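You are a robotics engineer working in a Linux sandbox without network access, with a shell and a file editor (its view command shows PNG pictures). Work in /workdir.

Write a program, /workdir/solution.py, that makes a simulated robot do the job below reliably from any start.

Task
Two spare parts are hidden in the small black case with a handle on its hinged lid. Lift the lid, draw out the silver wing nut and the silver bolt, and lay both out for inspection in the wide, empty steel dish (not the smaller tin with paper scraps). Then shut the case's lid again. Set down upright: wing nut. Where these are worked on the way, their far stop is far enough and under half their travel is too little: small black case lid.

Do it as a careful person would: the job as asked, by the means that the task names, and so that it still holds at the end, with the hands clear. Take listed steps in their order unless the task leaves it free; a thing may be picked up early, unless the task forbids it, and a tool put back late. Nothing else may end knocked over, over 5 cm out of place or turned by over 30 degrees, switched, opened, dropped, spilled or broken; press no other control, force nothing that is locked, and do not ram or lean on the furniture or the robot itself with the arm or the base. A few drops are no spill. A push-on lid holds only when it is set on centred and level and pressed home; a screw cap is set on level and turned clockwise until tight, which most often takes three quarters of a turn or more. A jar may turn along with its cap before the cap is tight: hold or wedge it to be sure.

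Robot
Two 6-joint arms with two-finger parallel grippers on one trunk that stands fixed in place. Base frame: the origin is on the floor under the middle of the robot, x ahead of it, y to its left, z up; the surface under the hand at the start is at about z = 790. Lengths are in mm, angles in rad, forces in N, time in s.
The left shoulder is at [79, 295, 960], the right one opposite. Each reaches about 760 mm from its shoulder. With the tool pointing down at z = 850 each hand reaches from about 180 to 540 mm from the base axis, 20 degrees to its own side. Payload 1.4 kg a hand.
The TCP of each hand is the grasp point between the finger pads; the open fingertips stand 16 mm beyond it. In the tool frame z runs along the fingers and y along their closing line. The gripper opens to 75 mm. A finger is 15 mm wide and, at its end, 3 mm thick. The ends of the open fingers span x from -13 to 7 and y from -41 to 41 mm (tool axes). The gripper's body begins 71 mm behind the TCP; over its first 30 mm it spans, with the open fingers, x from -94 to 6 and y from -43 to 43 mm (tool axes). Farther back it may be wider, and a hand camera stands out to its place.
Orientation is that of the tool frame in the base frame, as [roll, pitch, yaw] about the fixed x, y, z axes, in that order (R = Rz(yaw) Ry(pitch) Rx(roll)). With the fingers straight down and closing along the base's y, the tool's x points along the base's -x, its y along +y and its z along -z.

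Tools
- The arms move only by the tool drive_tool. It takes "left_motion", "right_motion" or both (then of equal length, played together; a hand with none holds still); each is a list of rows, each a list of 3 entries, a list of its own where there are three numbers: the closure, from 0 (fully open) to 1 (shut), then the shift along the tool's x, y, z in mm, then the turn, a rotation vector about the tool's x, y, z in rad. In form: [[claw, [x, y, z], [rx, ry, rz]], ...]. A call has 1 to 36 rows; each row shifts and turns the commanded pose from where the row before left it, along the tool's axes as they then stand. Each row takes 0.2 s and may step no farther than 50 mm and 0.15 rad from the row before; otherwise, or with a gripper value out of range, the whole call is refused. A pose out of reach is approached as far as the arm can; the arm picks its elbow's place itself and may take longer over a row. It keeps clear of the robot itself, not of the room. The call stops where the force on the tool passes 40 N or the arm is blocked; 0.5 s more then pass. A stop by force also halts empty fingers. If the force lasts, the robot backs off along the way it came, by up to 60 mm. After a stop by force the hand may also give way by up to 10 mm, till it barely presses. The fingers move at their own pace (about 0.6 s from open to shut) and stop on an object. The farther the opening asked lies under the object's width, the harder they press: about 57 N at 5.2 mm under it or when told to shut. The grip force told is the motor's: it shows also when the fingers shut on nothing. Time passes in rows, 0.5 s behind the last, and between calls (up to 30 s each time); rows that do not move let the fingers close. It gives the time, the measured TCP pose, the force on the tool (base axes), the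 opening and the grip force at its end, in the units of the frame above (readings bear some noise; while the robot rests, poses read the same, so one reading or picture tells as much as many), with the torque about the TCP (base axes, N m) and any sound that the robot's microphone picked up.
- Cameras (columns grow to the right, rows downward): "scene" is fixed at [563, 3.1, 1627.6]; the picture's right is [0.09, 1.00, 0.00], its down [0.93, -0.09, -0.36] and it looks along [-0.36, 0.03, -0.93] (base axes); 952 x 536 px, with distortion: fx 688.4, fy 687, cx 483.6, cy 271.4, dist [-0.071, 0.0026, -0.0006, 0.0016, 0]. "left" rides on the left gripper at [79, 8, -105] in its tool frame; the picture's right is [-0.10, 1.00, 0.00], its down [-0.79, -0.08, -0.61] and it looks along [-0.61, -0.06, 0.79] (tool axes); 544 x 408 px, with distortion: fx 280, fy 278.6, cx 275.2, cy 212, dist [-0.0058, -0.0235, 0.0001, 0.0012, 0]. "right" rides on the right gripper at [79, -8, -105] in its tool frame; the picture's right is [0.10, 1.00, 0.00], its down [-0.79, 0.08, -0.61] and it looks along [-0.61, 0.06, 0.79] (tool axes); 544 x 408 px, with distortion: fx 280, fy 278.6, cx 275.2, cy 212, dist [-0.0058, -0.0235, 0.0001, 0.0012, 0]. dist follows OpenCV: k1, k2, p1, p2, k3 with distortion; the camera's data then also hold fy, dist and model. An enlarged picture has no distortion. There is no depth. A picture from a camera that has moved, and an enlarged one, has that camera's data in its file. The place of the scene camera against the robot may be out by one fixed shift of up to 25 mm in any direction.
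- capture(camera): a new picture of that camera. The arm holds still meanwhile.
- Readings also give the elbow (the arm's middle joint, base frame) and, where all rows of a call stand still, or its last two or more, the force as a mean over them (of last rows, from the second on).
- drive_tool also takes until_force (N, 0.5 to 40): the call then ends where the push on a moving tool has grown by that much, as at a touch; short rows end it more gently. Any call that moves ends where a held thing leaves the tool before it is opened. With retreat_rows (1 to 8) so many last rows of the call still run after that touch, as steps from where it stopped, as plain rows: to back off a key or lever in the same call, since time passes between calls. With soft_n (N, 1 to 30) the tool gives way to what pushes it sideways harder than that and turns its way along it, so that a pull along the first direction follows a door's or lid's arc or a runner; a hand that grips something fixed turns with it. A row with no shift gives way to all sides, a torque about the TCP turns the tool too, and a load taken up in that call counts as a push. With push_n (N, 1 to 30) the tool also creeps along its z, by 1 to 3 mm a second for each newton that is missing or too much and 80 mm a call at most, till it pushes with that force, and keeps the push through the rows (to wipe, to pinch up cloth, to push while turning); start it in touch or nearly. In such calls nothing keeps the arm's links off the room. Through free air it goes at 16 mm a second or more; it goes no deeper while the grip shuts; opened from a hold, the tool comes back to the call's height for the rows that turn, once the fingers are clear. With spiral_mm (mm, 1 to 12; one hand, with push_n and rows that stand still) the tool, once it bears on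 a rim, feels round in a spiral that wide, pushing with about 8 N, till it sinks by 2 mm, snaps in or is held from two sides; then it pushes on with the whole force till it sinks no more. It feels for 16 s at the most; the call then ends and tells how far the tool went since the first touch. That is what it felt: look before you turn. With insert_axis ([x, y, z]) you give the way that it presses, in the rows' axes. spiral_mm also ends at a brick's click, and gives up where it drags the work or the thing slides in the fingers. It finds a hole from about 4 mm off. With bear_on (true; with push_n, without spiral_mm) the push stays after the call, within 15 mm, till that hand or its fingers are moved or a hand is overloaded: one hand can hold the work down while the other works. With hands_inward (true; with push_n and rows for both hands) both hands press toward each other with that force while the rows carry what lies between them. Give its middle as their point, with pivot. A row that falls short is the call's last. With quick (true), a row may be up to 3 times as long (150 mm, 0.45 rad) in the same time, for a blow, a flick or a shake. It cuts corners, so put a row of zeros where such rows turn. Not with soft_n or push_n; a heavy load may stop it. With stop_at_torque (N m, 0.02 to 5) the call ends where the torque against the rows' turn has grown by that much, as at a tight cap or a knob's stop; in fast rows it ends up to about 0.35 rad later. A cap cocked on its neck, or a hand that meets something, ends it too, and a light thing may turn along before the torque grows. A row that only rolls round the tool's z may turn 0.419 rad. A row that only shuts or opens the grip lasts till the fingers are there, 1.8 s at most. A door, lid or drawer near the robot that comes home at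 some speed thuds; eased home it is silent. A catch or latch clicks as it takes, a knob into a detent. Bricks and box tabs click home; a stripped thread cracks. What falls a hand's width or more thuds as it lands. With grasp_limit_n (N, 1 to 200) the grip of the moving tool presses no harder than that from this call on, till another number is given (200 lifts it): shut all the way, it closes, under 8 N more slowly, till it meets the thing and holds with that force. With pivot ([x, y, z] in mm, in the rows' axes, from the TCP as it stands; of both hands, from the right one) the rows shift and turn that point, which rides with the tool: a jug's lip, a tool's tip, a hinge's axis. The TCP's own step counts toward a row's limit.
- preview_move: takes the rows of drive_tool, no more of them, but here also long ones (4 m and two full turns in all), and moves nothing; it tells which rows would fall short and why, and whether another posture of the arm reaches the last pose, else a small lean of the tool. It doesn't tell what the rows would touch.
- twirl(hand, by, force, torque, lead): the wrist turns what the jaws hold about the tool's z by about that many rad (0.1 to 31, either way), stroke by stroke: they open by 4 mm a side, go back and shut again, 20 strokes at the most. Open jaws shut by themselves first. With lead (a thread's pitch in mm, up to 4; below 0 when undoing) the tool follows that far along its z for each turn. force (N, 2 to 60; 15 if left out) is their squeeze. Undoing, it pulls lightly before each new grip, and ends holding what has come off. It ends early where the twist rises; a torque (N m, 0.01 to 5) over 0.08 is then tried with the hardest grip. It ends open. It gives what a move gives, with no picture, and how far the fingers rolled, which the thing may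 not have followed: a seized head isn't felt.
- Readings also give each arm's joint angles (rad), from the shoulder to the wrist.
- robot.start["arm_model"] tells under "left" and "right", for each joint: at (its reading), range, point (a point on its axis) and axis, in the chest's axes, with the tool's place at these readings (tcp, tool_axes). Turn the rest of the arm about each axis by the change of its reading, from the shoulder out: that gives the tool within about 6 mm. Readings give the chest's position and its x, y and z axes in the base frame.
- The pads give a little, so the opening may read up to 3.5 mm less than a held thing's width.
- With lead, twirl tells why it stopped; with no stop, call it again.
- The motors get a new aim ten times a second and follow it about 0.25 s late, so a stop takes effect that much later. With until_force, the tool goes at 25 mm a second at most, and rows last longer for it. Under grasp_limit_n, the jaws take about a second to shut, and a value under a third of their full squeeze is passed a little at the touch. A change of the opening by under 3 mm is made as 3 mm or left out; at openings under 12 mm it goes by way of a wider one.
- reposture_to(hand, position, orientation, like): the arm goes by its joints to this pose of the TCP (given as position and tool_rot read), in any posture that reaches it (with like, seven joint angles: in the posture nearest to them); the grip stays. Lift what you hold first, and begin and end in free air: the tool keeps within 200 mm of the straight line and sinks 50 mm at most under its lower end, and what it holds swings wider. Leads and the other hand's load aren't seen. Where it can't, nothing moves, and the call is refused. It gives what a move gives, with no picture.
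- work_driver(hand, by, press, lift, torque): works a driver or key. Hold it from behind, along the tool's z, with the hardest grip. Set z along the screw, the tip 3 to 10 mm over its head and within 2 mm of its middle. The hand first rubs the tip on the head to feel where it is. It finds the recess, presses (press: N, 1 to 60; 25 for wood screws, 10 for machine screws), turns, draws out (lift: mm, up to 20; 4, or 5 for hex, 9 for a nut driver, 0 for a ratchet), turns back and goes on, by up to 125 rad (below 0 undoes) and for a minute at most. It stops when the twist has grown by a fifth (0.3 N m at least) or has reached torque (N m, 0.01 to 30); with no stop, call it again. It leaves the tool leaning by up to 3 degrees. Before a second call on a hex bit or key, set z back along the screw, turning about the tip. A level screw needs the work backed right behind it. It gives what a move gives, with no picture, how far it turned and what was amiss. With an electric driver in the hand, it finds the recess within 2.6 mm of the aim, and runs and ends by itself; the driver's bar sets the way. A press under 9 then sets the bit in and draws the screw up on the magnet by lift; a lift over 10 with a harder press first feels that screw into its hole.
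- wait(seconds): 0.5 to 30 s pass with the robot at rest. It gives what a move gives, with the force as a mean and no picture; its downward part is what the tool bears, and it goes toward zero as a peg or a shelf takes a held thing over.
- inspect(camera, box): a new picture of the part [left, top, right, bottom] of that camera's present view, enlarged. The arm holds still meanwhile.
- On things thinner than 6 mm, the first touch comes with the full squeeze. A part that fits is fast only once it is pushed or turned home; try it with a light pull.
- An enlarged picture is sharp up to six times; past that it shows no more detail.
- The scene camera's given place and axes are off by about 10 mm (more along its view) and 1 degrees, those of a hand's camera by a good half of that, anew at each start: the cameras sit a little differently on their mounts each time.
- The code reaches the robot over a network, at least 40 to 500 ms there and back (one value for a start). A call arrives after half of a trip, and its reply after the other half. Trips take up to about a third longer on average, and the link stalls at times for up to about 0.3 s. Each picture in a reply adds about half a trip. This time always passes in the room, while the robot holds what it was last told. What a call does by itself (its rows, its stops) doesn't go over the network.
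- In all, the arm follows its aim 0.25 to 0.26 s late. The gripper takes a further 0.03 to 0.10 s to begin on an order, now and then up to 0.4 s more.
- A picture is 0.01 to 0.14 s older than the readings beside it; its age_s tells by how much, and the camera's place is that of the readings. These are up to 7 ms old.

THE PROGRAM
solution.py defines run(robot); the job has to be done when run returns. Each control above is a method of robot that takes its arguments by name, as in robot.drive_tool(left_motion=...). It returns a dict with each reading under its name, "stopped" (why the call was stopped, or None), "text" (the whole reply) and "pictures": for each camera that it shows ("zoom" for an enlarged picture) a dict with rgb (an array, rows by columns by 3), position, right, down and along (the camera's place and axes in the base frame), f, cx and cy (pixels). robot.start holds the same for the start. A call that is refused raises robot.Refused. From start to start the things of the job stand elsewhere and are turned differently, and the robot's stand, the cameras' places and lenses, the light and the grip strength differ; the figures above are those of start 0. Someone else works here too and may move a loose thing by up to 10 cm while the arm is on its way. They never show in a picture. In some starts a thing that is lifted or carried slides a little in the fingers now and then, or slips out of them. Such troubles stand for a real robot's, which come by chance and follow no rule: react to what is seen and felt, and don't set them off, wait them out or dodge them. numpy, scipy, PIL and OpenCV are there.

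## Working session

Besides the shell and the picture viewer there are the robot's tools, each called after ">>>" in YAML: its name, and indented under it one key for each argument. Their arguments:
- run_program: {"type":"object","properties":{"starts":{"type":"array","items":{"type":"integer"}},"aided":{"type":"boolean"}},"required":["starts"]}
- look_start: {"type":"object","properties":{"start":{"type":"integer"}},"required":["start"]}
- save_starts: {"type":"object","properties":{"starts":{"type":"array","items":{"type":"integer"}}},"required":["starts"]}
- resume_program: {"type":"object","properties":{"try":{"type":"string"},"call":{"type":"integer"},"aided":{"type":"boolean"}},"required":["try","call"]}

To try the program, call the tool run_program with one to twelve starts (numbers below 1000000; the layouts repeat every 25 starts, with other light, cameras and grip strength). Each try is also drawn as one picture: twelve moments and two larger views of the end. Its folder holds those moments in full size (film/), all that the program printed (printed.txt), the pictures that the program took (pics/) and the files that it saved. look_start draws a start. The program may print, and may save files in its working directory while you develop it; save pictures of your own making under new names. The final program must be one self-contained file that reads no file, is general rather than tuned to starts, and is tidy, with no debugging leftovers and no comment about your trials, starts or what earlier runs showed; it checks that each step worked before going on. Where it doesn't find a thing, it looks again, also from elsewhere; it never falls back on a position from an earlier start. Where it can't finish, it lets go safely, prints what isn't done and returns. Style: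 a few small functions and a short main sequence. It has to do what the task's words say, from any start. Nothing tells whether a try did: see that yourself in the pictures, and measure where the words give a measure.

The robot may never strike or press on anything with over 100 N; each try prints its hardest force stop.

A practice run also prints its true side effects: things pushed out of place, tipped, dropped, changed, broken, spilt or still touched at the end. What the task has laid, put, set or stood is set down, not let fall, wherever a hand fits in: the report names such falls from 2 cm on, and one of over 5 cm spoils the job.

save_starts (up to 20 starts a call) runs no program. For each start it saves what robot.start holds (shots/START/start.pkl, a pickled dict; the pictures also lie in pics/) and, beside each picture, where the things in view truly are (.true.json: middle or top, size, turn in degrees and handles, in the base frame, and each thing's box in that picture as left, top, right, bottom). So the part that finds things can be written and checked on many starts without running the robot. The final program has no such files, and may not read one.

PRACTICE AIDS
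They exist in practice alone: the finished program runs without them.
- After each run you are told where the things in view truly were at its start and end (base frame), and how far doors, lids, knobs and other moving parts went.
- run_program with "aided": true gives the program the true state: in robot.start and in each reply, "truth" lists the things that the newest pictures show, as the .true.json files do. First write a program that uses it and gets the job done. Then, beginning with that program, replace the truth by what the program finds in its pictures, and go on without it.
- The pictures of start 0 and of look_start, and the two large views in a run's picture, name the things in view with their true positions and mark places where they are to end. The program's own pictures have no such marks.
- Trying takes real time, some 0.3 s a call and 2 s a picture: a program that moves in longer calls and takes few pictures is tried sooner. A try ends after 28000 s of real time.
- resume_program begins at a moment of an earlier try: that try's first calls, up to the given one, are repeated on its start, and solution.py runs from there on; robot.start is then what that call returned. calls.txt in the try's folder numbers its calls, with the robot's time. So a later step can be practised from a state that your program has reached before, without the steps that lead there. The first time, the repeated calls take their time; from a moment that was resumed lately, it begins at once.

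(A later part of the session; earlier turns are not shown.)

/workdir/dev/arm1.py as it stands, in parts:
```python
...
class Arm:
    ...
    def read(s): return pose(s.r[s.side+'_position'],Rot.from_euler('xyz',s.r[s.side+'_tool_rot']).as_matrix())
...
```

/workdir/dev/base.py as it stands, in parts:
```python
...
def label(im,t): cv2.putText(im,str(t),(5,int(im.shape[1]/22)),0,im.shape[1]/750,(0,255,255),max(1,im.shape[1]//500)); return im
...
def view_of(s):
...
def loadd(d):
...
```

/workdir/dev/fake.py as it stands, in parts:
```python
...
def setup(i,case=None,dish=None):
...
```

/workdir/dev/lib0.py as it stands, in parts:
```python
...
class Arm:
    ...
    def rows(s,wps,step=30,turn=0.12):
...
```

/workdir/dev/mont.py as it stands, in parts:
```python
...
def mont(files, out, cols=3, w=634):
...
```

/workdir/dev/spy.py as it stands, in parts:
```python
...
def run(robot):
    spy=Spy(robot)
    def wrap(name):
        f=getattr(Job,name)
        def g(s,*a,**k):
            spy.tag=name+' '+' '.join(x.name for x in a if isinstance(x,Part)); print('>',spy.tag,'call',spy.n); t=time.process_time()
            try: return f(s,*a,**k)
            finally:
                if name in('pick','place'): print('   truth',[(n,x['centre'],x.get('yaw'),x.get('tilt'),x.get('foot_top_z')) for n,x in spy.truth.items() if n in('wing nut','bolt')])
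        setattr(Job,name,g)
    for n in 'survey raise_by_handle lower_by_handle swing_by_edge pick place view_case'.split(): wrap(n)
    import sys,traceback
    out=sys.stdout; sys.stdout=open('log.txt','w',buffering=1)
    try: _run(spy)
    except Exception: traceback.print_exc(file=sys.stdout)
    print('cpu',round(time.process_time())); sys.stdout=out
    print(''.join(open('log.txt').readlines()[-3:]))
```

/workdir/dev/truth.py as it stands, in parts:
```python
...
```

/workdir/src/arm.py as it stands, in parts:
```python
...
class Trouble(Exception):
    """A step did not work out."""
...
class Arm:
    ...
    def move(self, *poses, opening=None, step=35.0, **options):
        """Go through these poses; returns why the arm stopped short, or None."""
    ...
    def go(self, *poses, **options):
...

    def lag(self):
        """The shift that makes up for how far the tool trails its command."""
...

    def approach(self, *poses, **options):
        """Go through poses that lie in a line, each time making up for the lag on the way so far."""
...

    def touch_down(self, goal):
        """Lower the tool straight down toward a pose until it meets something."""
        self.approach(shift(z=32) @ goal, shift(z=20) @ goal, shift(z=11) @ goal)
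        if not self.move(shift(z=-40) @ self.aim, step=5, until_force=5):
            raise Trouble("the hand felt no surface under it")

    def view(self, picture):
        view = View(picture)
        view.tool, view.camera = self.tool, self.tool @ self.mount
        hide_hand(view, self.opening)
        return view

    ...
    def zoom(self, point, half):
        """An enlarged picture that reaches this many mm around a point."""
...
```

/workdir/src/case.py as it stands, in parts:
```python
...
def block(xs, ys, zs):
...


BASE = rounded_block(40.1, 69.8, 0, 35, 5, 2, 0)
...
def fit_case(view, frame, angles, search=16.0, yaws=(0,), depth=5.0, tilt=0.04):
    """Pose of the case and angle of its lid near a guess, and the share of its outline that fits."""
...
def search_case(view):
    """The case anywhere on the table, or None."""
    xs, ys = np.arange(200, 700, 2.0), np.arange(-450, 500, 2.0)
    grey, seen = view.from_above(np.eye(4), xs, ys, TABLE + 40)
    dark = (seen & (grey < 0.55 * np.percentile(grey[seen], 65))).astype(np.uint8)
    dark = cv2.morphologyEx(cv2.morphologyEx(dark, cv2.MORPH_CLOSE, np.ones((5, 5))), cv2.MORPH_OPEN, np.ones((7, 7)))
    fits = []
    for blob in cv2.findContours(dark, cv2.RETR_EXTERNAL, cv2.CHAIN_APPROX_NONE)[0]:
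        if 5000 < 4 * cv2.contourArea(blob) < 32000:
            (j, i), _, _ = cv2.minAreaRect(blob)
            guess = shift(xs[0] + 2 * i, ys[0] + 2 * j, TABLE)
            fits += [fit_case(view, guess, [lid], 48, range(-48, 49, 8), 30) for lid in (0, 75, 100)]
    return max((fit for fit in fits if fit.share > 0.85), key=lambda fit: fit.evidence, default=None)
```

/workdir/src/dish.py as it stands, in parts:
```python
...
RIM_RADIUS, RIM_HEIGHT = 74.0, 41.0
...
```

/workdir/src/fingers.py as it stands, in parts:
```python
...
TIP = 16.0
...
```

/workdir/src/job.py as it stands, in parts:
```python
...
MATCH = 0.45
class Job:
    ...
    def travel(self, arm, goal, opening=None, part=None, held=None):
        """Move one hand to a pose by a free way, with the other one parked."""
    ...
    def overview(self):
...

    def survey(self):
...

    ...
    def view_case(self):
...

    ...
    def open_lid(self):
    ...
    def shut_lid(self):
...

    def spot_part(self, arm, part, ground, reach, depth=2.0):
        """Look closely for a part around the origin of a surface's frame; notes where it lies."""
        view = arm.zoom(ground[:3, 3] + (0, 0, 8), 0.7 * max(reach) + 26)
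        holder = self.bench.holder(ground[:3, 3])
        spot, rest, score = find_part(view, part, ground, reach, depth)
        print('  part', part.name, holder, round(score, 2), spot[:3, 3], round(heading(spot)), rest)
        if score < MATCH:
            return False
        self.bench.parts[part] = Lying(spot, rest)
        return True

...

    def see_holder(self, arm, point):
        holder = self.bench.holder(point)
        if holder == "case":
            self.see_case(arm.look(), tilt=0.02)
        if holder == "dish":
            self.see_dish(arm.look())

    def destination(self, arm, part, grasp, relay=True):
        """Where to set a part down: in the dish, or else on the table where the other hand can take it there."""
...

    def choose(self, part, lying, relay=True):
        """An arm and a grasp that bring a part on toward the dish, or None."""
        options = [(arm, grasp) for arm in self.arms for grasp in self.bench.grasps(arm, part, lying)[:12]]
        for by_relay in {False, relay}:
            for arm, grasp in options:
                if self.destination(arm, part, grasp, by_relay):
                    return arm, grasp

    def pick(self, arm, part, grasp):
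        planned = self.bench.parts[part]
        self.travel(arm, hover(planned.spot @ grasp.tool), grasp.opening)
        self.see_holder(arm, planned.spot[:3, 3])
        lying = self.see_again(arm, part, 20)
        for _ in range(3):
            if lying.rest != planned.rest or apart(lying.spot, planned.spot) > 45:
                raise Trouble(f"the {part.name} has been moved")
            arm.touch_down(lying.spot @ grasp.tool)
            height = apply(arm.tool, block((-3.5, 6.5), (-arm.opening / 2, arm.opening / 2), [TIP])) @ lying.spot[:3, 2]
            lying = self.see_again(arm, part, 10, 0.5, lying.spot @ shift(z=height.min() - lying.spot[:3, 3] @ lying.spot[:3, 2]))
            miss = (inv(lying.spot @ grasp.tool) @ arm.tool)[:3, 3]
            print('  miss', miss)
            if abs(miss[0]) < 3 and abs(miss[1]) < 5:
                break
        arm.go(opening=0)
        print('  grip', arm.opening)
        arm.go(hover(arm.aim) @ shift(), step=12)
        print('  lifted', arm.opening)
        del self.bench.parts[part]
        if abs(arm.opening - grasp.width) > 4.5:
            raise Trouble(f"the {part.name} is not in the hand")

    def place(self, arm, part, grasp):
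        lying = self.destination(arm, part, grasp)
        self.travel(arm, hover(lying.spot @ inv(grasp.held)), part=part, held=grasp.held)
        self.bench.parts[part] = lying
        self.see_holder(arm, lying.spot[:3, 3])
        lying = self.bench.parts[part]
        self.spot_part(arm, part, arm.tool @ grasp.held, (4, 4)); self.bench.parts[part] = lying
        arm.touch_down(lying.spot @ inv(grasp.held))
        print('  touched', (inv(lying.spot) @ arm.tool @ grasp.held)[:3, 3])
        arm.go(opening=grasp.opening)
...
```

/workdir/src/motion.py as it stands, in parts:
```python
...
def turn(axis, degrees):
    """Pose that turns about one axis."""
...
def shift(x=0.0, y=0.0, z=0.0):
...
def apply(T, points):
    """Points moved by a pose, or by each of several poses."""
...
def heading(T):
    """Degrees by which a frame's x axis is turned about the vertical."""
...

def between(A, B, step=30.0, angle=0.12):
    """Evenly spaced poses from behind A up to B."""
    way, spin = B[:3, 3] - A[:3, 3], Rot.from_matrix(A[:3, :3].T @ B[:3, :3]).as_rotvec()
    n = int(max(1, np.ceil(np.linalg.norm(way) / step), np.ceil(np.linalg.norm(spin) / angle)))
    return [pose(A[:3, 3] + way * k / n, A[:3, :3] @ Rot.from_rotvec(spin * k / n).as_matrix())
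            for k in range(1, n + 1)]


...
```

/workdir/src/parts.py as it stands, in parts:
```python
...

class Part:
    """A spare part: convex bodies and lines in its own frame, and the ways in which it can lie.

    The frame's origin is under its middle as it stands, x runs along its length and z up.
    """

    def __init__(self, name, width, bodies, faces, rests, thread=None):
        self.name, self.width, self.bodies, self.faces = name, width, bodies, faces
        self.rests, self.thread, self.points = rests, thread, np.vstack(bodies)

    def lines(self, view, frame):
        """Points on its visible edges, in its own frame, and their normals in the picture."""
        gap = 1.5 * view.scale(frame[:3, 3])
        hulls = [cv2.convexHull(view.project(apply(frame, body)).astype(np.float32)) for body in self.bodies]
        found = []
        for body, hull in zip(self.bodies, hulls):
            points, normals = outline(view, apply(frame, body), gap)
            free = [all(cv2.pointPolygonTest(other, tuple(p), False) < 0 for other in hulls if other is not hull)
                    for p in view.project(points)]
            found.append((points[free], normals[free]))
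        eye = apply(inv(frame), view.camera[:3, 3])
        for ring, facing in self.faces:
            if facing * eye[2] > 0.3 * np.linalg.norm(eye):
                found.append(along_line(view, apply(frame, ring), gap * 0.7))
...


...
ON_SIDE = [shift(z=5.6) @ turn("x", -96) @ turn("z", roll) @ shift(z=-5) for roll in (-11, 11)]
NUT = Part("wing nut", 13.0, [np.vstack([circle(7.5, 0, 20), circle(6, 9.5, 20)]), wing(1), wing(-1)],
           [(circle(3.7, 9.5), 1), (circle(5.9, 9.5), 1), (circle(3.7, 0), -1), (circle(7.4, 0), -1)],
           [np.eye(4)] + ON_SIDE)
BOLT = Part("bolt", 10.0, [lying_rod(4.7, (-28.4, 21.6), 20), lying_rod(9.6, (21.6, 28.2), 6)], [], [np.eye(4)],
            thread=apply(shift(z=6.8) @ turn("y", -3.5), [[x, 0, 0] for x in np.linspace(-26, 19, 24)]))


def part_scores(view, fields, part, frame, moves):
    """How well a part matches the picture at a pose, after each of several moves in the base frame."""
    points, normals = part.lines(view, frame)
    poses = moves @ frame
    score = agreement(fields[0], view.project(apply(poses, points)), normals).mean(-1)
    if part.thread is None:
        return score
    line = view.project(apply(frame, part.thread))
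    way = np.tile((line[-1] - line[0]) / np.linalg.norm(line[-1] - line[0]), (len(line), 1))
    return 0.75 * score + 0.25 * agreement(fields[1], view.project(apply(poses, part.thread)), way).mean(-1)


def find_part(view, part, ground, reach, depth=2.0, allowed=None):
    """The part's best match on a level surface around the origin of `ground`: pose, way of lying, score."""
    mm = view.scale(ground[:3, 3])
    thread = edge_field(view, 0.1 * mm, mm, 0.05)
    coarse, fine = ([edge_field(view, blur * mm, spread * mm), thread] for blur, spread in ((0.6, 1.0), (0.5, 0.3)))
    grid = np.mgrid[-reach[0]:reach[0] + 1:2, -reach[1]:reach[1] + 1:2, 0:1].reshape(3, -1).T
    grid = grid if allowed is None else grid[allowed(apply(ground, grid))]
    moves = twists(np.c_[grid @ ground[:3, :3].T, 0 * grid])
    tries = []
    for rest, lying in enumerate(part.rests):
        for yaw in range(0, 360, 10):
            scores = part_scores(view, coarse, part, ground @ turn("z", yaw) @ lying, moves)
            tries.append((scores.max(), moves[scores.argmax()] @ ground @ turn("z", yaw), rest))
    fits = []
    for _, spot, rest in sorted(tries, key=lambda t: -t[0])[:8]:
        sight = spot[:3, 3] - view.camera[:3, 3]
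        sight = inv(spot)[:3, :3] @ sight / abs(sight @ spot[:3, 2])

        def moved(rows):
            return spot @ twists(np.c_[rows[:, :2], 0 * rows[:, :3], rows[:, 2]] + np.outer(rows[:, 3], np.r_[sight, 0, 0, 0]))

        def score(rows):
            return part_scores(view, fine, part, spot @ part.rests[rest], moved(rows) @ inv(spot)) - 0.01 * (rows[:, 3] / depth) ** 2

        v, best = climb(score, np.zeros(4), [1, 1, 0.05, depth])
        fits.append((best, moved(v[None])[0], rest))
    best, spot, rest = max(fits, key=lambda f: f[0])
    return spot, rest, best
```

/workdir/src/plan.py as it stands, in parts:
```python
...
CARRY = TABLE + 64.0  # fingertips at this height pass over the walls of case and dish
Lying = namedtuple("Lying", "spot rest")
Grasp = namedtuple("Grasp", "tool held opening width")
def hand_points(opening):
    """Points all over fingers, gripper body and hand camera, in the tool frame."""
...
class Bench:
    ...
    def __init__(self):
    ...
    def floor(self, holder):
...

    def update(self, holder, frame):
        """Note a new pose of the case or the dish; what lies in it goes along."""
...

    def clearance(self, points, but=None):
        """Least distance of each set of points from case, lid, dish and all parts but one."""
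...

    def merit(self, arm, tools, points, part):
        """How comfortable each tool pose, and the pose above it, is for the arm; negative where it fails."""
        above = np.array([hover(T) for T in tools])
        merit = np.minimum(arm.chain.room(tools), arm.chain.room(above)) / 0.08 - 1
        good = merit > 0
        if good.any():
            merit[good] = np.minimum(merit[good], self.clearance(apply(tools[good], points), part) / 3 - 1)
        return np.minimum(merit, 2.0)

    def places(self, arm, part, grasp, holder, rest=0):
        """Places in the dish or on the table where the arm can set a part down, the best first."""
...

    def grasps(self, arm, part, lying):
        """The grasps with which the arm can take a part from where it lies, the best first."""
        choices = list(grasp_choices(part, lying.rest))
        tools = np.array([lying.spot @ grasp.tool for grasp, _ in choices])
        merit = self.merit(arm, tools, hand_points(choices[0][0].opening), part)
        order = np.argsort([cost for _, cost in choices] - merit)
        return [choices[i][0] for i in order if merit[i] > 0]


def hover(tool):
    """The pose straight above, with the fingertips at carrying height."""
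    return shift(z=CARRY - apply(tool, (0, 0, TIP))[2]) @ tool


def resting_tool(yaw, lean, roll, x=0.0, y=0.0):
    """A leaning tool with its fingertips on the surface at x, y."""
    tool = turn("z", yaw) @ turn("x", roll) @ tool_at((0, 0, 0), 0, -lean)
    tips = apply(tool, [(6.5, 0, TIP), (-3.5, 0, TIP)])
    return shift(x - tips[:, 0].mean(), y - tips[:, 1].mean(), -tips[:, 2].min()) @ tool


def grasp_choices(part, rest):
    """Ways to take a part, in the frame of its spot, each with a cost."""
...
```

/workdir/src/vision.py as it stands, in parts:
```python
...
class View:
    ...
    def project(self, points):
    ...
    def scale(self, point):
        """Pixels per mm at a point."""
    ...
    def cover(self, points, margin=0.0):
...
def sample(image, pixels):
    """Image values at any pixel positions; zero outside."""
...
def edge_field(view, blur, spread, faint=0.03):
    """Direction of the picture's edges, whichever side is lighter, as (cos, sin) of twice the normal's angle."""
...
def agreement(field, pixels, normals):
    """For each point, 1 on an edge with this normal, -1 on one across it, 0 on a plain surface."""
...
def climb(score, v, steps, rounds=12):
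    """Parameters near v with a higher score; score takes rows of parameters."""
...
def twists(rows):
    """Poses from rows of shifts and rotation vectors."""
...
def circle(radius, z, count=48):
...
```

```bash
cd /workdir; for d in runs/013_*; do echo == $d; grep -v '^    \|  File' $d/log.txt | tail -n +10; done
```

```text
== runs/013_start0
> view_case  call 20
  case 0.9795918367346939 99.9924282661898 [401.7  85.4 793.3]
  part wing nut case 0.81 [400.7  49.9 799.3] 88 0
grasp wing nut left [175.9  15.   -1.1]
> pick wing nut call 23
  case 0.9209302325581395 99.62120585572018 [403.6  88.8 792.1]
  part wing nut case 0.85 [402.6  53.9 798.4] 90 0
  part wing nut case 0.77 [400.9  57.  798.1] 88 0
  miss [-4.2  3.2  0.2]
  part wing nut case 0.79 [401.2  58.  798.1] -92 0
  miss [-3.8  3.6  0.1]
  part wing nut case 0.77 [400.3  56.6 798.2] 88 0
  miss [-1.   2.6 -0.8]
  grip 11.6
  lifted 11.6
   truth [('wing nut', [401.0, 66.0, 847.0], -92.0, 1, [837.0, 857.0]), ('bolt', [401.0, 129.0, 803.0], -89.0, 0, [794.0, 811.0])]
> place wing nut call 43
  dish 0.8632478632478633 [ 391.8 -108.   796.4]
  part wing nut dish 0.38 [355.3 -85.6 850.5] 122 0
  touched [-2.3 -1.1  0.7]
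  part wing nut dish 0.65 [ 372.3 -109.9  810.4] 115 0
   truth [('wing nut', [375.0, -99.0, 814.0], -60.0, 0, [804.0, 823.0]), ('bolt', [401.0, 129.0, 803.0], -89.0, 0, [794.0, 811.0])]
> view_case  call 53
  case 0.9856115107913669 100.00048647385381 [403.4  87.5 794.5]
  part bolt case 0.43 [395.7  29.5 800.9] 175 0
  part bolt case 0.63 [403.4 116.  797.5] 91 0
grasp bolt left [175.9  15.   -1.1]
> pick bolt call 57
  case 0.8156028368794326 99.95018750479018 [404.3  89.7 794.8]
  part bolt case 0.64 [404.4 119.6 797.4] 90 0
  part bolt case 0.4 [401.8 105.  798.9] -92 0
   truth [('wing nut', [375.0, -99.0, 814.0], -60.0, 0, [804.0, 823.0]), ('bolt', [401.0, 129.0, 803.0], -89.0, 0, [794.0, 811.0])]
Traceback (most recent call last):
<run_path>.Trouble: the bolt is not where it was
cpu 10
== runs/013_start1
> view_case  call 20
  case 0.9659090909090909 100.0407345175023 [450.5 150.3 791.9]
  part wing nut case 0.8 [452.3 115.3 796.5] 92 0
grasp wing nut left [175.6  24.9  -1.9]
> pick wing nut call 23
  case 0.9290780141843972 100.01981688455174 [447.4 150.4 790.8]
  part wing nut case 0.4 [430.9 119.9 795.9] -76 1
   truth [('wing nut', [428.0, 135.0, 804.0], -88.0, 0, [794.0, 813.0]), ('bolt', [450.0, 180.0, 803.0], -90.0, 0, [794.0, 811.0])]
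Traceback (most recent call last):
<run_path>.Trouble: the wing nut is not where it was
cpu 5
== runs/013_start14
> view_case  call 20
  case 0.950920245398773 100.0270291775283 [348.  104.8 788.3]
  part wing nut case 0.81 [350.6  69.8 792.9] 93 0
grasp wing nut left [175.9  15.   -1.1]
> pick wing nut call 23
  case 0.9583333333333334 100.04061207162161 [346.6 106.1 790.1]
  part wing nut case 0.83 [348.4  71.5 795.5] 94 0
  part wing nut case 0.76 [351.   71.2 793.6] 92 0
  miss [-0.1 -1.1 -1.2]
  grip 11.6
  lifted 11.6
   truth [('wing nut', [348.0, 68.0, 855.0], -89.0, 4, [845.0, 865.0]), ('bolt', [352.0, 130.0, 803.0], -90.0, 0, [794.0, 811.0])]
> place wing nut call 33
  dish 0.9333333333333333 [315.3 -85.8 789.6]
  part wing nut dish 0.35 [ 309.5 -121.8  853.2] 118 0
  touched [-3.6  0.7  4.4]
  part wing nut dish 0.69 [296.5 -94.3 802. ] 121 0
   truth [('wing nut', [296.0, -97.0, 814.0], -63.0, 0, [804.0, 823.0]), ('bolt', [352.0, 130.0, 803.0], -90.0, 0, [794.0, 811.0])]
> view_case  call 43
  case 0.958904109589041 99.9962939167816 [349.  106.3 789.8]
  part bolt case 0.44 [339.5  46.3 794.6] -178 0
  part bolt case 0.6 [347.3 134.5 793.8] 94 0
grasp bolt left [176.    5.   -0.3]
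> pick bolt call 47
  case 0.828125 100.02578719638345 [350.2 105.5 789.9]
  part bolt case 0.65 [347.9 135.8 794.8] 95 0
  part bolt case 0.4 [351.  123.  793.7] -83 0
   truth [('wing nut', [296.0, -97.0, 814.0], -63.0, 0, [804.0, 823.0]), ('bolt', [352.0, 130.0, 803.0], -90.0, 0, [794.0, 811.0])]
Traceback (most recent call last):
<run_path>.Trouble: the bolt is not where it was
cpu 9
== runs/013_start6
```

```bash
cd /workdir/dev; python3 - <<'E'
from base import *
ims=[]
for d,idx in (('013_start0',(8,9,12,-3,-2,-1)),('013_start14',(-2,-1)),('013_start1',(-3,-2,-1)),('013_start6',(0,))):
    S=loadd(d)
    for i in idx:
        s=S[i]; ims.append(label(s['pic']['rgb'][...,::-1].copy(),f"{d[4:]} {i} c{s['call']} {s['tag']}"))
mont(ims,'m.png',4,500)
E
```

```text
(no output)
```

View /workdir/dev/m.png

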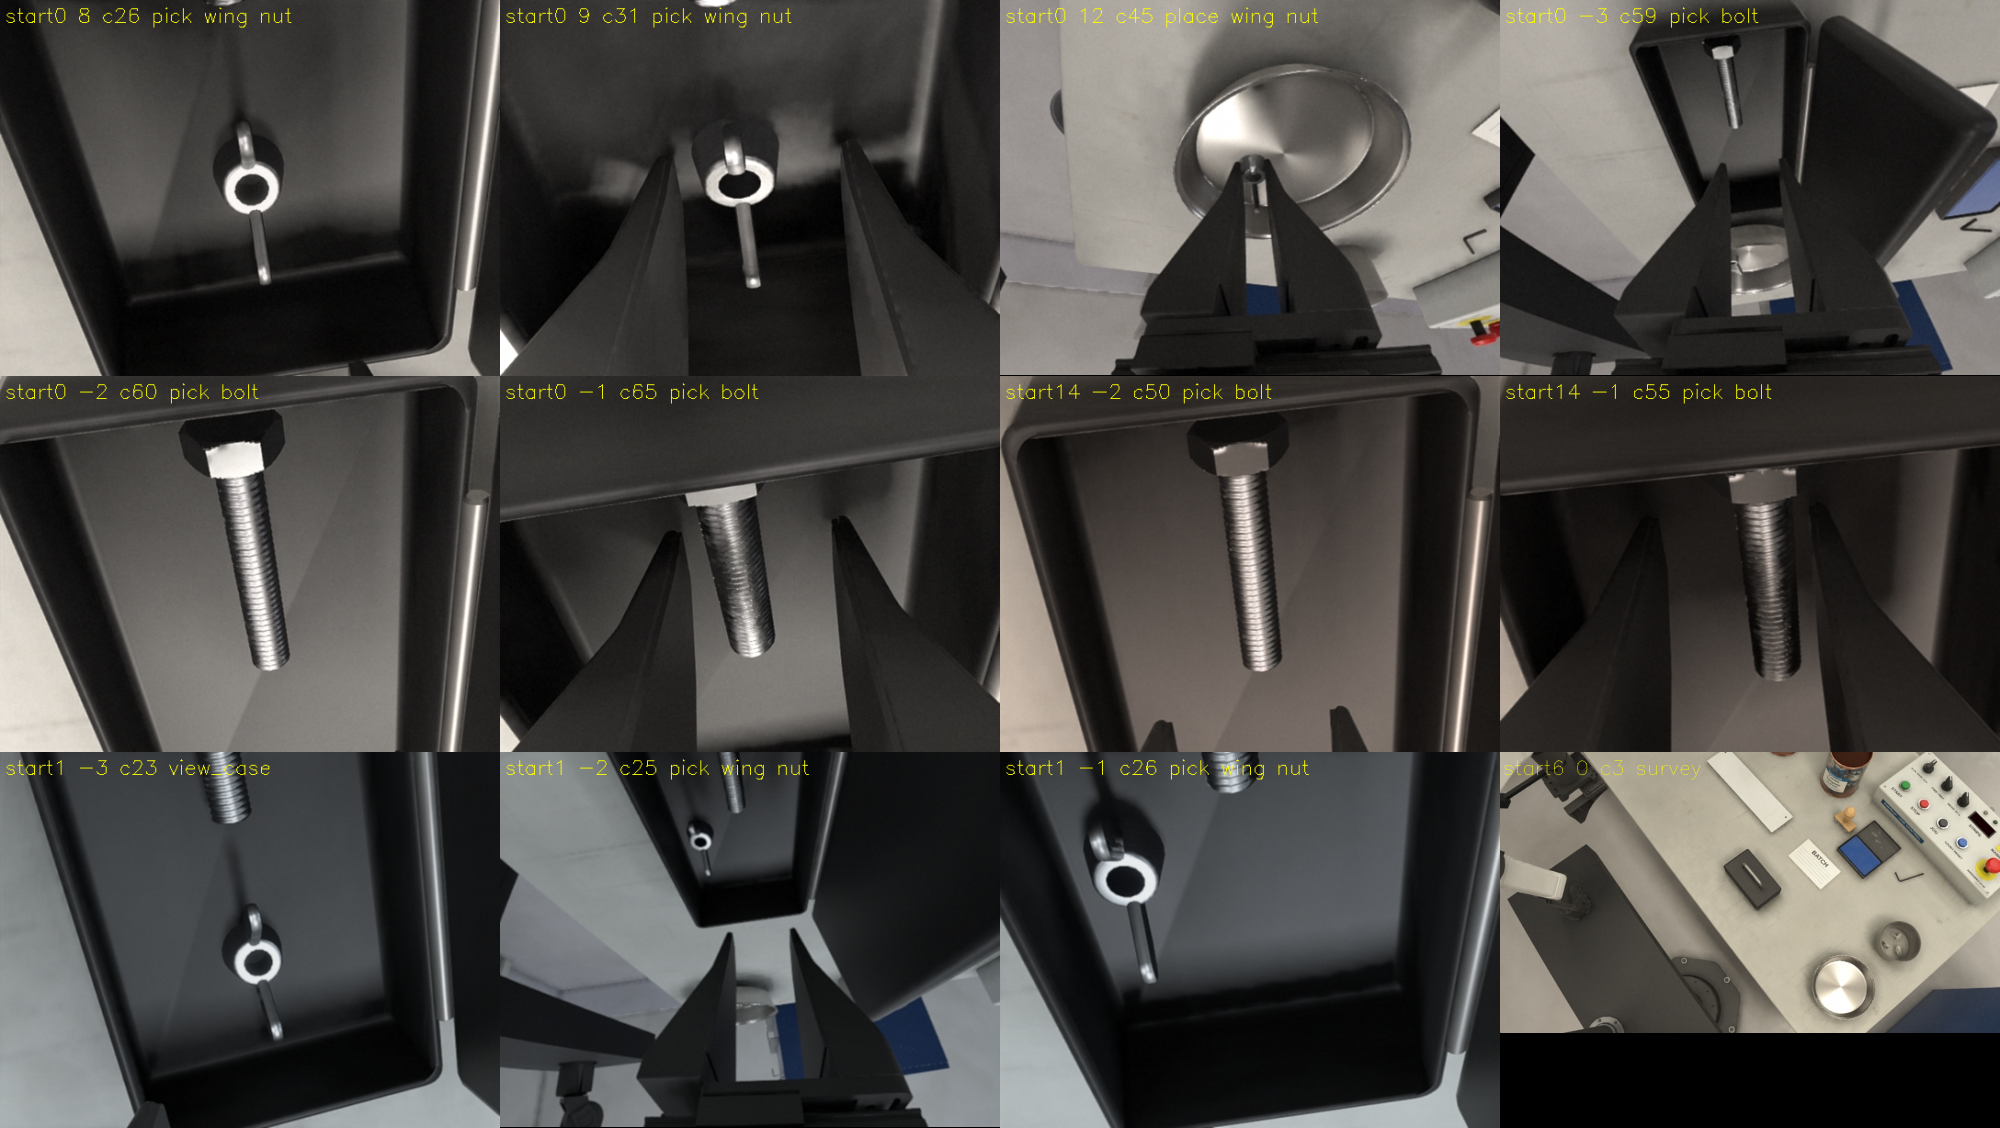

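```bash
cd /workdir
python3 - <<'E'
s=open('src/case.py').read()
old=s[s.index("            fits += [fit_case"):]
s=s.replace(old,'''            fit = max((fit_case(view, guess, [lid], 48, range(-48, 49, 8), 30) for lid in (0, 75, 100)),
                      key=lambda fit: fit.evidence)
            if fit.share > 0.85 and sample(view.clear, view.project(apply(fit.frame, BASE))).mean() > 0.9:
                fits.append(fit)
    return max(fits, key=lambda fit: fit.share, default=None)
''')
open('src/case.py','w').write(s)

s=open('src/parts.py').read()
old=s[s.index("def part_scores"):]
s=s.replace(old,'''def part_scores(view, fields, part, frame, moves):
    """How well a part matches the picture at a pose, after each of several moves in the base frame."""
    def match(field, points, normals):
        pixels = view.project(apply(moves @ frame, points))
        return agreement(field, pixels, normals).sum(-1) / np.maximum(sample(view.clear, pixels).sum(-1), 0.75 * len(points))

    score = match(fields[0], *part.lines(view, frame))
    if part.thread is None:
        return score
    line = view.project(apply(frame, part.thread))
    way = np.tile((line[-1] - line[0]) / np.linalg.norm(line[-1] - line[0]), (len(line), 1))
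    return 0.7 * score + 0.3 * match(fields[1], part.thread, way)


def find_part(view, part, ground, reach, depth=2.0, rest=None):
    """The part's best match on a level surface around the origin of `ground`: pose, way of lying, score.

    With a way of lying given, `ground` is about where and how the part is expected.
    """
    mm = view.scale(ground[:3, 3])
    thread = edge_field(view, 0.1 * mm, mm, 0.05)
    coarse, fine = ([edge_field(view, blur * mm, spread * mm), thread] for blur, spread in ((0.6, 1.0), (0.5, 0.3)))
    grid = np.mgrid[-reach:reach + 1:2, -reach:reach + 1:2, 0:1].reshape(3, -1).T
    moves = twists(np.c_[grid @ ground[:3, :3].T, 0 * grid])
    ways = product(range(len(part.rests)), range(0, 360, 10)) if rest is None else product([rest], range(-24, 25, 8))
    tries = []
    for rest, yaw in ways:
        scores = part_scores(view, coarse, part, ground @ turn("z", yaw) @ part.rests[rest], moves)
        tries.append((scores.max(), moves[scores.argmax()] @ ground @ turn("z", yaw), rest))
    fits = []
    for _, spot, rest in sorted(tries, key=lambda t: -t[0])[:8]:
        sight = spot[:3, 3] - view.camera[:3, 3]
        sight = inv(spot)[:3, :3] @ sight / abs(sight @ spot[:3, 2])

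        def moved(rows):
            return spot @ twists(np.c_[rows[:, :2], 0 * rows[:, :3], rows[:, 2]] + np.outer(rows[:, 3], np.r_[sight, 0, 0, 0]))

        def score(rows):
            return part_scores(view, fine, part, spot @ part.rests[rest], moved(rows) @ inv(spot)) - 0.01 * (rows[:, 3] / depth) ** 2

        v, best = climb(score, np.zeros(4), [1, 1, 0.05, depth])
        fits.append((best, moved(v[None])[0], rest))
    best, spot, rest = max(fits, key=lambda f: f[0])
    return spot, rest, best
''')
open('src/parts.py','w').write(s)
E
cd dev; cat > t.py <<'E'
from base import *
# lateral data: how reading frame / lag change between hover and touch
for d,pairs in (('013_start0',[(-2,-1,(404.4,119.6,797.4),90,(404.3,89.7,794.8))]),('013_start14',[(-2,-1,(347.9,135.8,794.8),95,(350.2,105.5,789.9))])):
    S=loadd(d)
    for a,b,p,yaw,c in pairs:
        G=shift(*p)@turn('z',yaw)
        for i in (a,b):
            v=view_of(S[i]); C=shift(*c)@turn('z',yaw-90)
            v.clear=v.clear*v.cover(apply(C,block((-38,38),(-68,68),[35])))
            spot,rest,sc=find_part(v,BOLT,G,12,2,0); print(d,sc,spot[:3,3],heading(spot),'tool',S[i]['tool'][:3,3],'aim',S[i]['aim'][:3,3],'in tool',(inv(S[i]['tool'])@spot)[:3,3])
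E
python3 t.py
```

```text
013_start0 0.6213809002882884 [404.02 121.48 798.73] 89.47789220918703 tool [407.1 111.4 874.8] aim [402.01 119.5  869.18] in tool [ 32.53 -11.99  68.52]
013_start0 0.39513071898311614 [401.57 120.11 798.1 ] 89.7627020090755 tool [404.  122.5 816.5] aim [397.41 130.69 816.11] in tool [ 3.31 -4.71 17.8 ]
013_start14 0.6350090070670227 [347.97 135.86 795.05] 94.54017540725744 tool [345.7 129.5 870.7] aim [346.7  134.51 869.91] in tool [14.06 -0.72 74.63]
013_start14 0.47859572459191585 [350.87 134.37 794.19] 93.68541995879673 tool [344.3 138.5 811.2] aim [347.44 141.46 810.98] in tool [-3.02  5.69 17.55]
```

```bash
cd /workdir; python3 - <<'E'
s=open('src/arm.py').read()
old=s[s.index("    def touch_down"):s.index("    def view(self")]
s=s.replace(old,'''    def settle(self, goal, within=1.0):
        """Bring the tool's reading to a pose, but for its height, against the joints' friction."""
        for _ in range(5):
            self.go(self.lag() @ goal, step=12)
            miss = self.tool[:3, 3] - goal[:3, 3]
            if np.linalg.norm(miss * (1, 1, 0.3)) < within:
                return

    def touch_down(self, goal):
        """Lower the tool from just above a pose until it meets something."""
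        for height in (17, 10):
            self.go(self.lag() @ above(goal, height), step=12)
        if not self.move(above(self.aim, -35), step=5, until_force=5):
            raise Trouble("the hand felt no surface under it")

''')
open('src/arm.py','w').write(s)

s=open('src/motion.py').read()
s=s.replace('''def between(''','''def above(tool, height):
    """A tool pose raised along the plane of its finger pads."""
    up = np.array([0, 0, 1]) - tool[2, 1] * tool[:3, 1]
    return shift(*height * up / up[2]) @ tool


def between(''')
open('src/motion.py','w').write(s)

s=open('src/plan.py').read()
old=s[s.index("    def merit"):s.index("    def places")]
s=s.replace(old,'''    def merit(self, arm, tools, points, part):
        """How comfortable each tool pose, and the pose above it, is for the arm; negative where it fails."""
        merit = np.minimum(self.clearance(apply(tools, points), part) / 3 - 0.3, 2.0)
        good = merit > 0
        if good.any():
            room = np.minimum(arm.chain.room(tools[good]), arm.chain.room([hover(T) for T in tools[good]]))
            merit[good] = np.minimum(merit[good], room / 0.08 - 1)
        return merit

''')
old=s[s.index("    def grasps"):s.index("def resting_tool")]
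s=s.replace(old,'''    def grasps(self, arm, part, lying):
        """The grasps with which the arm can take a part from where it lies, the best first."""
        rated = []
        for hold in part.holds[lying.rest]:
            choices = list(grasp_choices(hold))
            tools = np.array([lying.spot @ grasp.tool for grasp, _ in choices])
            merit = self.merit(arm, tools, hand_points(hold.opening), part)
            rated += [(cost - good, grasp) for (grasp, cost), good in zip(choices, merit) if good > 0]
        return [grasp for _, grasp in sorted(rated, key=lambda pair: pair[0])]


def hover(tool):
    """The pose above, with the fingertips at carrying height."""
    low = above(tool, LOW)
    return shift(z=CARRY - apply(low, (0, 0, TIP))[2]) @ low


''')
old=s[s.index("def grasp_choices"):]
s=s.replace(old,'''def grasp_choices(hold):
    """Ways to take a part by one of its holds, in the frame of its spot, each with a cost."""
    for yaw, lean, roll, aside in product((0, 180), (-5, 5, 15, 25, 32), (0, -4, 4, -8, 8, -14, 14), (0, -3, 3, -5.5, 5.5)):
        frame = shift(hold.x, hold.y) @ turn("z", hold.yaw)
        held = inv(frame @ resting_tool(yaw, lean, 0))
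        cost = hold.cost + abs(lean - 12) / 25 + abs(roll) / 30 + (aside / 5.5) ** 2
        yield Grasp(frame @ shift(y=aside) @ resting_tool(yaw, lean, roll), held, hold.opening, hold.width), cost
''')
s=s.replace('''Lying = namedtuple''','''LOW = 25.0  # and at this height above a floor they pass over a part
Lying = namedtuple''')
s=s.replace('''def resting_tool(yaw, lean, roll, x=0.0, y=0.0):
    """A leaning tool with its fingertips on the surface at x, y."""''','''def resting_tool(yaw, lean, roll):
    """A leaning tool with its fingertips on the origin."""''').replace("shift(x - tips[:, 0].mean(), y - tips[:, 1].mean(),","shift(-tips[:, 0].mean(), -tips[:, 1].mean(),")
open('src/plan.py','w').write(s)

s=open('src/parts.py').read()
s=s.replace('''class Part:''','''# Where the fingers shut on a lying part: they close along y after a turn by yaw.
Hold = namedtuple("Hold", "x y yaw width opening cost")


class Part:''')
s=s.replace('''    def __init__(self, name, width, bodies, faces, rests, thread=None):
        self.name, self.width, self.bodies, self.faces = name, width, bodies, faces
        self.rests, self.thread, self.points = rests, thread, np.vstack(bodies)''','''    def __init__(self, name, bodies, faces, rests, holds, thread=None):
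        self.name, self.bodies, self.faces, self.points = name, bodies, faces, np.vstack(bodies)
        self.rests, self.holds, self.thread = rests, holds, thread''')
s=s.replace('Part("wing nut", 13.0, ','Part("wing nut", ').replace("[np.eye(4)] + ON_SIDE)","[np.eye(4)] + ON_SIDE, [[Hold(0, 0, 0, 13, 30, 0)], [], []])")
s=s.replace('Part("bolt", 10.0, ','Part("bolt", ').replace("[], [np.eye(4)],\n","[], [np.eye(4)],\n            [[Hold(3, 0, 0, 10, 27, 0), Hold(-10, 0, 0, 10, 27, 0.8), Hold(10, 0, 0, 10, 27, 0.8)]],\n")
open('src/parts.py','w').write(s)

s=open('src/job.py').read()
old=s[s.index("    def spot_part"):s.index("    def see_holder")]
s=s.replace(old,'''    def spot_part(self, arm, part, ground, reach, depth=2.0, rest=None):
        """Look closely for a part around the origin of a surface's frame; notes where it lies."""
        view = arm.zoom(ground[:3, 3] + (0, 0, 8), 0.7 * reach + 26)
        holder = self.bench.holder(ground[:3, 3])
        if holder != "table":
            view.clear = view.clear * view.cover(self.bench.mouth(holder))
        spot, found, score = find_part(view, part, ground, reach, depth, rest)
        print('  part', part.name, holder, round(score, 2), spot[:3, 3], round(heading(spot)), found)
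        if score < (MATCH if rest is None else MATCH - 0.12):
            return False
        self.bench.parts[part] = Lying(spot, found)
        return True

    def search_in_case(self, part):
        self.view_case()
        ys = (-30, 30) if part is NUT else (30, -30)
        return any(self.spot_part(self.left, part, self.bench.floor("case") @ shift(y=y), 32) for y in ys)

    def see_again(self, arm, part, reach, depth=2.0, lower=0.0):
        spot, rest = self.bench.parts.pop(part)
        if not self.spot_part(arm, part, spot @ shift(z=-lower), reach, depth, rest):
            raise Trouble(f"the {part.name} is not where it was")
        return self.bench.parts[part].spot

''')
old=s[s.index("    def choose"):]
s=s.replace(old,'''    def choose(self, part, lying, relay=True):
        """An arm and a grasp that bring a part on toward the dish, or None."""
        options = [(arm, grasp) for arm in self.arms for grasp in self.bench.grasps(arm, part, lying)]
        for by_relay in {False, relay}:
            tried = set()
            for arm, grasp in options:
                key = arm, grasp.held.round(2).tobytes()
                if key not in tried and self.destination(arm, part, grasp, by_relay):
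                    return arm, grasp
                tried.add(key)

    def pick(self, arm, part, grasp):
        planned = self.bench.parts[part].spot
        self.travel(arm, hover(planned @ grasp.tool), grasp.opening)
        self.see_holder(arm, planned[:3, 3])
        planned = self.bench.parts[part].spot
        spot = self.see_again(arm, part, 20)
        if self.bench.holder(spot[:3, 3]) != "table" and np.linalg.norm((spot - planned)[:2, 3]) > 7:
            raise Trouble(f"the {part.name} has been moved")
        arm.approach(above(spot @ grasp.tool, LOW + 16), above(spot @ grasp.tool, LOW))
        for _ in range(3):
            spot = self.see_again(arm, part, 8)
            arm.settle(above(spot @ grasp.tool, LOW))
            arm.touch_down(spot @ grasp.tool)
            tips = apply(inv(spot) @ arm.tool, block((-3.5, 6.5), (-arm.opening / 2, arm.opening / 2), [TIP]))
            seen = self.see_again(arm, part, 6, 1.0, -tips[:, 2].min())
            miss = (inv(seen @ grasp.tool) @ arm.tool)[:3, 3]
            print('  miss', miss, 'tips', tips[:, 2].min().round(1), 'reading', (inv(spot @ grasp.tool) @ arm.tool)[:3, 3])
            if abs(miss[0]) < 4 and tips[:, 2].min() < 7:
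                break
            arm.go(above(arm.aim, LOW + 5), step=12)
        arm.go(opening=0)
        print('  grip', arm.opening)
        arm.go(above(arm.aim, LOW), hover(arm.aim), step=12)
        print('  lifted', arm.opening)
        del self.bench.parts[part]
        if abs(arm.opening - grasp.width) > 4.5:
            raise Trouble(f"the {part.name} is not in the hand")

    def place(self, arm, part, grasp):
        lying = self.destination(arm, part, grasp)
        self.travel(arm, hover(lying.spot @ inv(grasp.held)), part=part, held=grasp.held)
        print('  carried', arm.opening)
        self.bench.parts[part] = lying
        self.see_holder(arm, lying.spot[:3, 3])
        lying = self.bench.parts[part]
        arm.zoom(apply(arm.tool, (0, 0, 10)), 40)
        goal = lying.spot @ inv(grasp.held)
        arm.approach(above(goal, LOW + 12), above(goal, LOW))
        arm.touch_down(goal)
        print('  touched', (inv(lying.spot) @ arm.tool @ grasp.held)[:3, 3], arm.opening)
        arm.go(opening=grasp.opening)
        arm.go(hover(arm.aim), step=12)
        self.see_again(arm, part, 16)

    def lay_out(self, part):
        for _ in range(6):
            try:
                if part not in self.bench.parts and not self.search_in_case(part):
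                    break
                lying = self.bench.parts[part]
                if self.bench.holder(lying.spot[:3, 3]) == "dish" and lying.rest == 0:
                    return
                arm, grasp = self.choose(part, lying)
                print('grasp', part.name, arm.side, np.degrees(Rot.from_matrix(grasp.tool[:3, :3]).as_euler('xyz')), apply(grasp.tool, (1.5, 0, 16)))
                self.pick(arm, part, grasp)
                self.place(arm, part, grasp)
            except Trouble as trouble:
                print('TROUBLE', trouble)
                for arm in self.arms:
                    if arm.aim[2, 3] < CARRY:
                        arm.go(hover(arm.aim))
        self.overview()
        raise Trouble(f"the {part.name} is lost")


def run(robot):
    job = Job(robot)
    job.survey()
    job.open_lid()
    for part in (NUT, BOLT):
        job.lay_out(part)
    job.shut_lid()
    job.overview()
''')
open('src/job.py','w').write(s)
s=open('src/plan.py').read()
s=s.replace('''    def update(self''','''    def mouth(self, holder):
        """The rim through which the floor of the case or the dish is seen."""
        if holder == "case":
            return apply(self.case, block((-37.5, 37.5), (-67.5, 67.5), [35]))
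        return apply(self.dish, circle(RIM_RADIUS - 3, RIM_HEIGHT))

    def update(self''')
open('src/plan.py','w').write(s)
s=open('dev/spy.py').read()
s=s.replace("print(''.join(open('log.txt').readlines()[-3:]))","print(''.join([l for l in open('log.txt') if 'TROUBLE' in l or 'Trouble:' in l or 'Error' in l or 'stopped' in l or 'heard' in l or 'cpu' in l]))")
open('dev/spy.py','w').write(s)
E
cd dev; python3 t.py >/dev/null; cat > plans.py <<'E'
from fake import *
for i in map(int,sys.argv[1:]):
    job=setup(i); b=job.bench; t=time.time()
    print(i,b.case[:2,3],b.dish[:2,3],end=' ')
    for part in (NUT,BOLT):
        r=job.choose(part,b.parts[part])
        if r:
            p=job.destination(r[0],part,r[1]); print('|',r[0].side,np.degrees(Rot.from_matrix(r[1].tool[:3, :3]).as_euler('xyz')).round(),apply(r[1].tool,(1.5,0,16)).round(),b.holder(p.spot[:3,3]),p.spot[:2,3].round(),round(heading(p.spot)),end=' ')
    print('%.1fs'%(time.time()-t))
E
python3 plans.py 0 1 6 7; ./build.sh spy
```

```text
0 [400. 100.] [397. -94.] | left [176.  15.  -1.] [0. 0. 1.] dish [408. -72.] 140 | left [176.  15.  -1.] [3. 0. 1.] dish [419. -83.] 120 2.2s
1 [450. 150.] [ 397. -190.] | left [176.  25.  -2.] [0. 0. 2.] dish [ 375. -190.] 120 | left [176.  25.  -2.] [3. 0. 2.] dish [ 375. -190.] 120 2.6s
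6 [450. 100.] [ 455. -247.] | right [-176.   15. -179.] [-0.  0.  1.] dish [ 455. -269.] 0 | right [-175.   32. -178.] [3. 0. 3.] dish [ 455. -269.] 0 5.7s
7 [450. 100.] [ 435. -217.] | left [175.  32.  -2.] [-0.  0.  3.] dish [ 424. -195.] 120 | left [180.  32.  -0.] [10.  0.  3.] dish [ 435. -195.] 140 5.0s
1178 lines
```

>>> run_program:
  starts: [0,1,6,14]
  aided: true

```text
start 0: the program ran to its end; ended at 149 s after 94 calls; force stops 0; side effects: none; picture: runs/014_start0/film.png
truly, at the start (base frame, mm): small black case lid middle [401.0, 100.0, 835.0], turned to -0.0 degrees (shut 0.0, open 100.0); screw dish top [397.0, -94.0, 804.0], turned -150.0 degrees; steel parts dish middle [397.0, -94.0, 811.0], turned -150.0 degrees; small black case middle [400.0, 100.0, 808.0], turned -90.0 degrees; short white plate middle [565.0, 330.0, 795.0], turned 1.0 degrees; batch card middle [565.0, 40.0, 791.0], turned -87.0 degrees; liner paper wad middle [560.0, -241.0, 801.0]; scrap tin middle [580.0, -250.0, 820.0], turned -90.0 degrees; liner paper wad middle [578.0, -270.0, 803.0]; rubber stamp middle [710.0, 80.0, 829.0], turned -90.0 degrees
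truly, at the end (base frame, mm): small black case lid middle [406.0, 99.0, 835.0], turned to -0.0 degrees (shut 0.0, open 100.0); wing nut middle [373.0, -96.0, 814.0], turned -59.0 degrees; screw dish top [397.0, -94.0, 804.0], turned -150.0 degrees; bolt middle [417.0, -83.0, 813.0], turned -59.0 degrees; short white plate middle [565.0, 330.0, 795.0], turned 1.0 degrees; small black case middle [406.0, 99.0, 808.0], turned -89.0 degrees
truly, parts that move: small black case lid turns from 0 (shut) to 100 (open) degrees: -0 at the start, -0 to 100 on the way, -0 at the end
   [call 88 heard: thud]
cpu 17

start 1: the program ran to its end; ended at 165 s after 145 calls; force stops 0; side effects: none; picture: runs/014_start1/film.png
truly, at the start (base frame, mm): small black case lid middle [451.0, 150.0, 835.0], turned to -0.0 degrees (shut 0.0, open 100.0); screw dish top [397.0, -190.0, 804.0], turned 152.0 degrees; steel parts dish middle [397.0, -190.0, 811.0], turned 152.0 degrees; small black case middle [450.0, 150.0, 808.0], turned -90.0 degrees; liner paper wad middle [610.0, -191.0, 801.0]; batch card middle [615.0, 90.0, 791.0], turned -87.0 degrees; scrap tin middle [630.0, -200.0, 820.0], turned -90.0 degrees
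truly, at the end (base frame, mm): small black case lid middle [509.0, 151.0, 865.0], turned to 100.0 degrees (shut 0.0, open 100.0); wing nut middle [366.0, -189.0, 814.0], turned -85.0 degrees; screw dish top [397.0, -190.0, 804.0], turned 152.0 degrees; bolt middle [452.0, 180.0, 803.0], turned -89.0 degrees; steel parts dish middle [397.0, -190.0, 811.0], turned 152.0 degrees; small black case middle [453.0, 150.0, 808.0], turned -89.0 degrees
truly, parts that move: small black case lid turns from 0 (shut) to 100 (open) degrees: -0 at the start, -0 to 100 on the way, 100 at the end
TROUBLE the left arm does not reach [ 370. -186.  866.]
TROUBLE the bolt is not where it was
TROUBLE the bolt is not where it was
TROUBLE the bolt is not where it was
TROUBLE the bolt is not where it was
TROUBLE the bolt is not where it was
TROUBLE the bolt is not where it was
<run_path>.Trouble: the bolt is lost
cpu 28

start 6: the program ran to its end; ended at 294 s after 215 calls; force stops 0; side effects: none; picture: runs/014_start6/film.png
truly, at the start (base frame, mm): small black case lid middle [451.0, 100.0, 835.0], turned to -0.0 degrees (shut 0.0, open 100.0); screw dish top [455.0, -247.0, 804.0], turned 173.0 degrees; small black case middle [450.0, 100.0, 808.0], turned -90.0 degrees; steel parts dish middle [455.0, -247.0, 811.0], turned 173.0 degrees; batch card middle [615.0, 40.0, 791.0], turned -87.0 degrees; short white plate middle [615.0, 330.0, 795.0], turned 1.0 degrees; liner paper wad middle [610.0, -241.0, 801.0]; scrap tin middle [630.0, -250.0, 820.0], turned -90.0 degrees
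truly, at the end (base frame, mm): small black case lid middle [507.0, 101.0, 865.0], turned to 100.0 degrees (shut 0.0, open 100.0); wing nut middle [449.0, -269.0, 814.0], turned 178.0 degrees; screw dish top [455.0, -247.0, 804.0], turned 173.0 degrees; bolt middle [450.0, 130.0, 803.0], turned -91.0 degrees; steel parts dish middle [455.0, -247.0, 811.0], turned 173.0 degrees
truly, parts that move: small black case lid turns from 0 (shut) to 100 (open) degrees: -0 at the start, -0 to 100 on the way, 100 at the end
TROUBLE the wing nut is not where it was
TROUBLE the bolt has been moved
TROUBLE the bolt is not where it was
TROUBLE the bolt is not where it was
TROUBLE the bolt is not in the hand
TROUBLE the bolt is not where it was
TROUBLE the right arm does not reach [446. 130. 853.]
<run_path>.Trouble: the bolt is lost
cpu 40

start 14: the program ran to its end; ended at 121 s after 93 calls; force stops 0; side effects: none; picture: runs/014_start14/film.png
truly, at the start (base frame, mm): small black case lid middle [351.0, 100.0, 835.0], turned to -0.0 degrees (shut 0.0, open 100.0); screw dish top [321.0, -88.0, 804.0], turned -120.0 degrees; steel parts dish middle [321.0, -88.0, 811.0], turned -120.0 degrees; small black case middle [350.0, 100.0, 808.0], turned -90.0 degrees; batch card middle [515.0, 40.0, 791.0], turned -87.0 degrees; short white plate middle [515.0, 330.0, 795.0], turned 1.0 degrees; liner paper wad middle [510.0, -241.0, 801.0]; scrap tin middle [530.0, -250.0, 820.0], turned -90.0 degrees; liner paper wad middle [528.0, -270.0, 803.0]; liner paper wad middle [549.0, -243.0, 799.0]; rubber stamp middle [660.0, 80.0, 829.0], turned -90.0 degrees; ink pad middle [660.0, -20.0, 798.0], turned -90.0 degrees
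truly, at the end (base frame, mm): small black case lid middle [354.0, 99.0, 835.0], turned to -0.0 degrees (shut 0.0, open 100.0); wing nut middle [296.0, -94.0, 814.0], turned -63.0 degrees; screw dish top [321.0, -88.0, 804.0], turned -120.0 degrees; bolt middle [341.0, -78.0, 813.0], turned -64.0 degrees; short white plate middle [515.0, 330.0, 795.0], turned 1.0 degrees; liner paper wad middle [528.0, -270.0, 803.0]; liner paper wad middle [510.0, -241.0, 801.0]; steel parts dish middle [321.0, -88.0, 811.0], turned -120.0 degrees; scrap tin middle [530.0, -250.0, 820.0], turned -90.0 degrees; small black case middle [354.0, 99.0, 808.0], turned -89.0 degrees; liner paper wad middle [549.0, -243.0, 799.0]
truly, parts that move: small black case lid turns from 0 (shut) to 100 (open) degrees: -0 at the start, -0 to 100 on the way, -0 at the end
cpu 15
```

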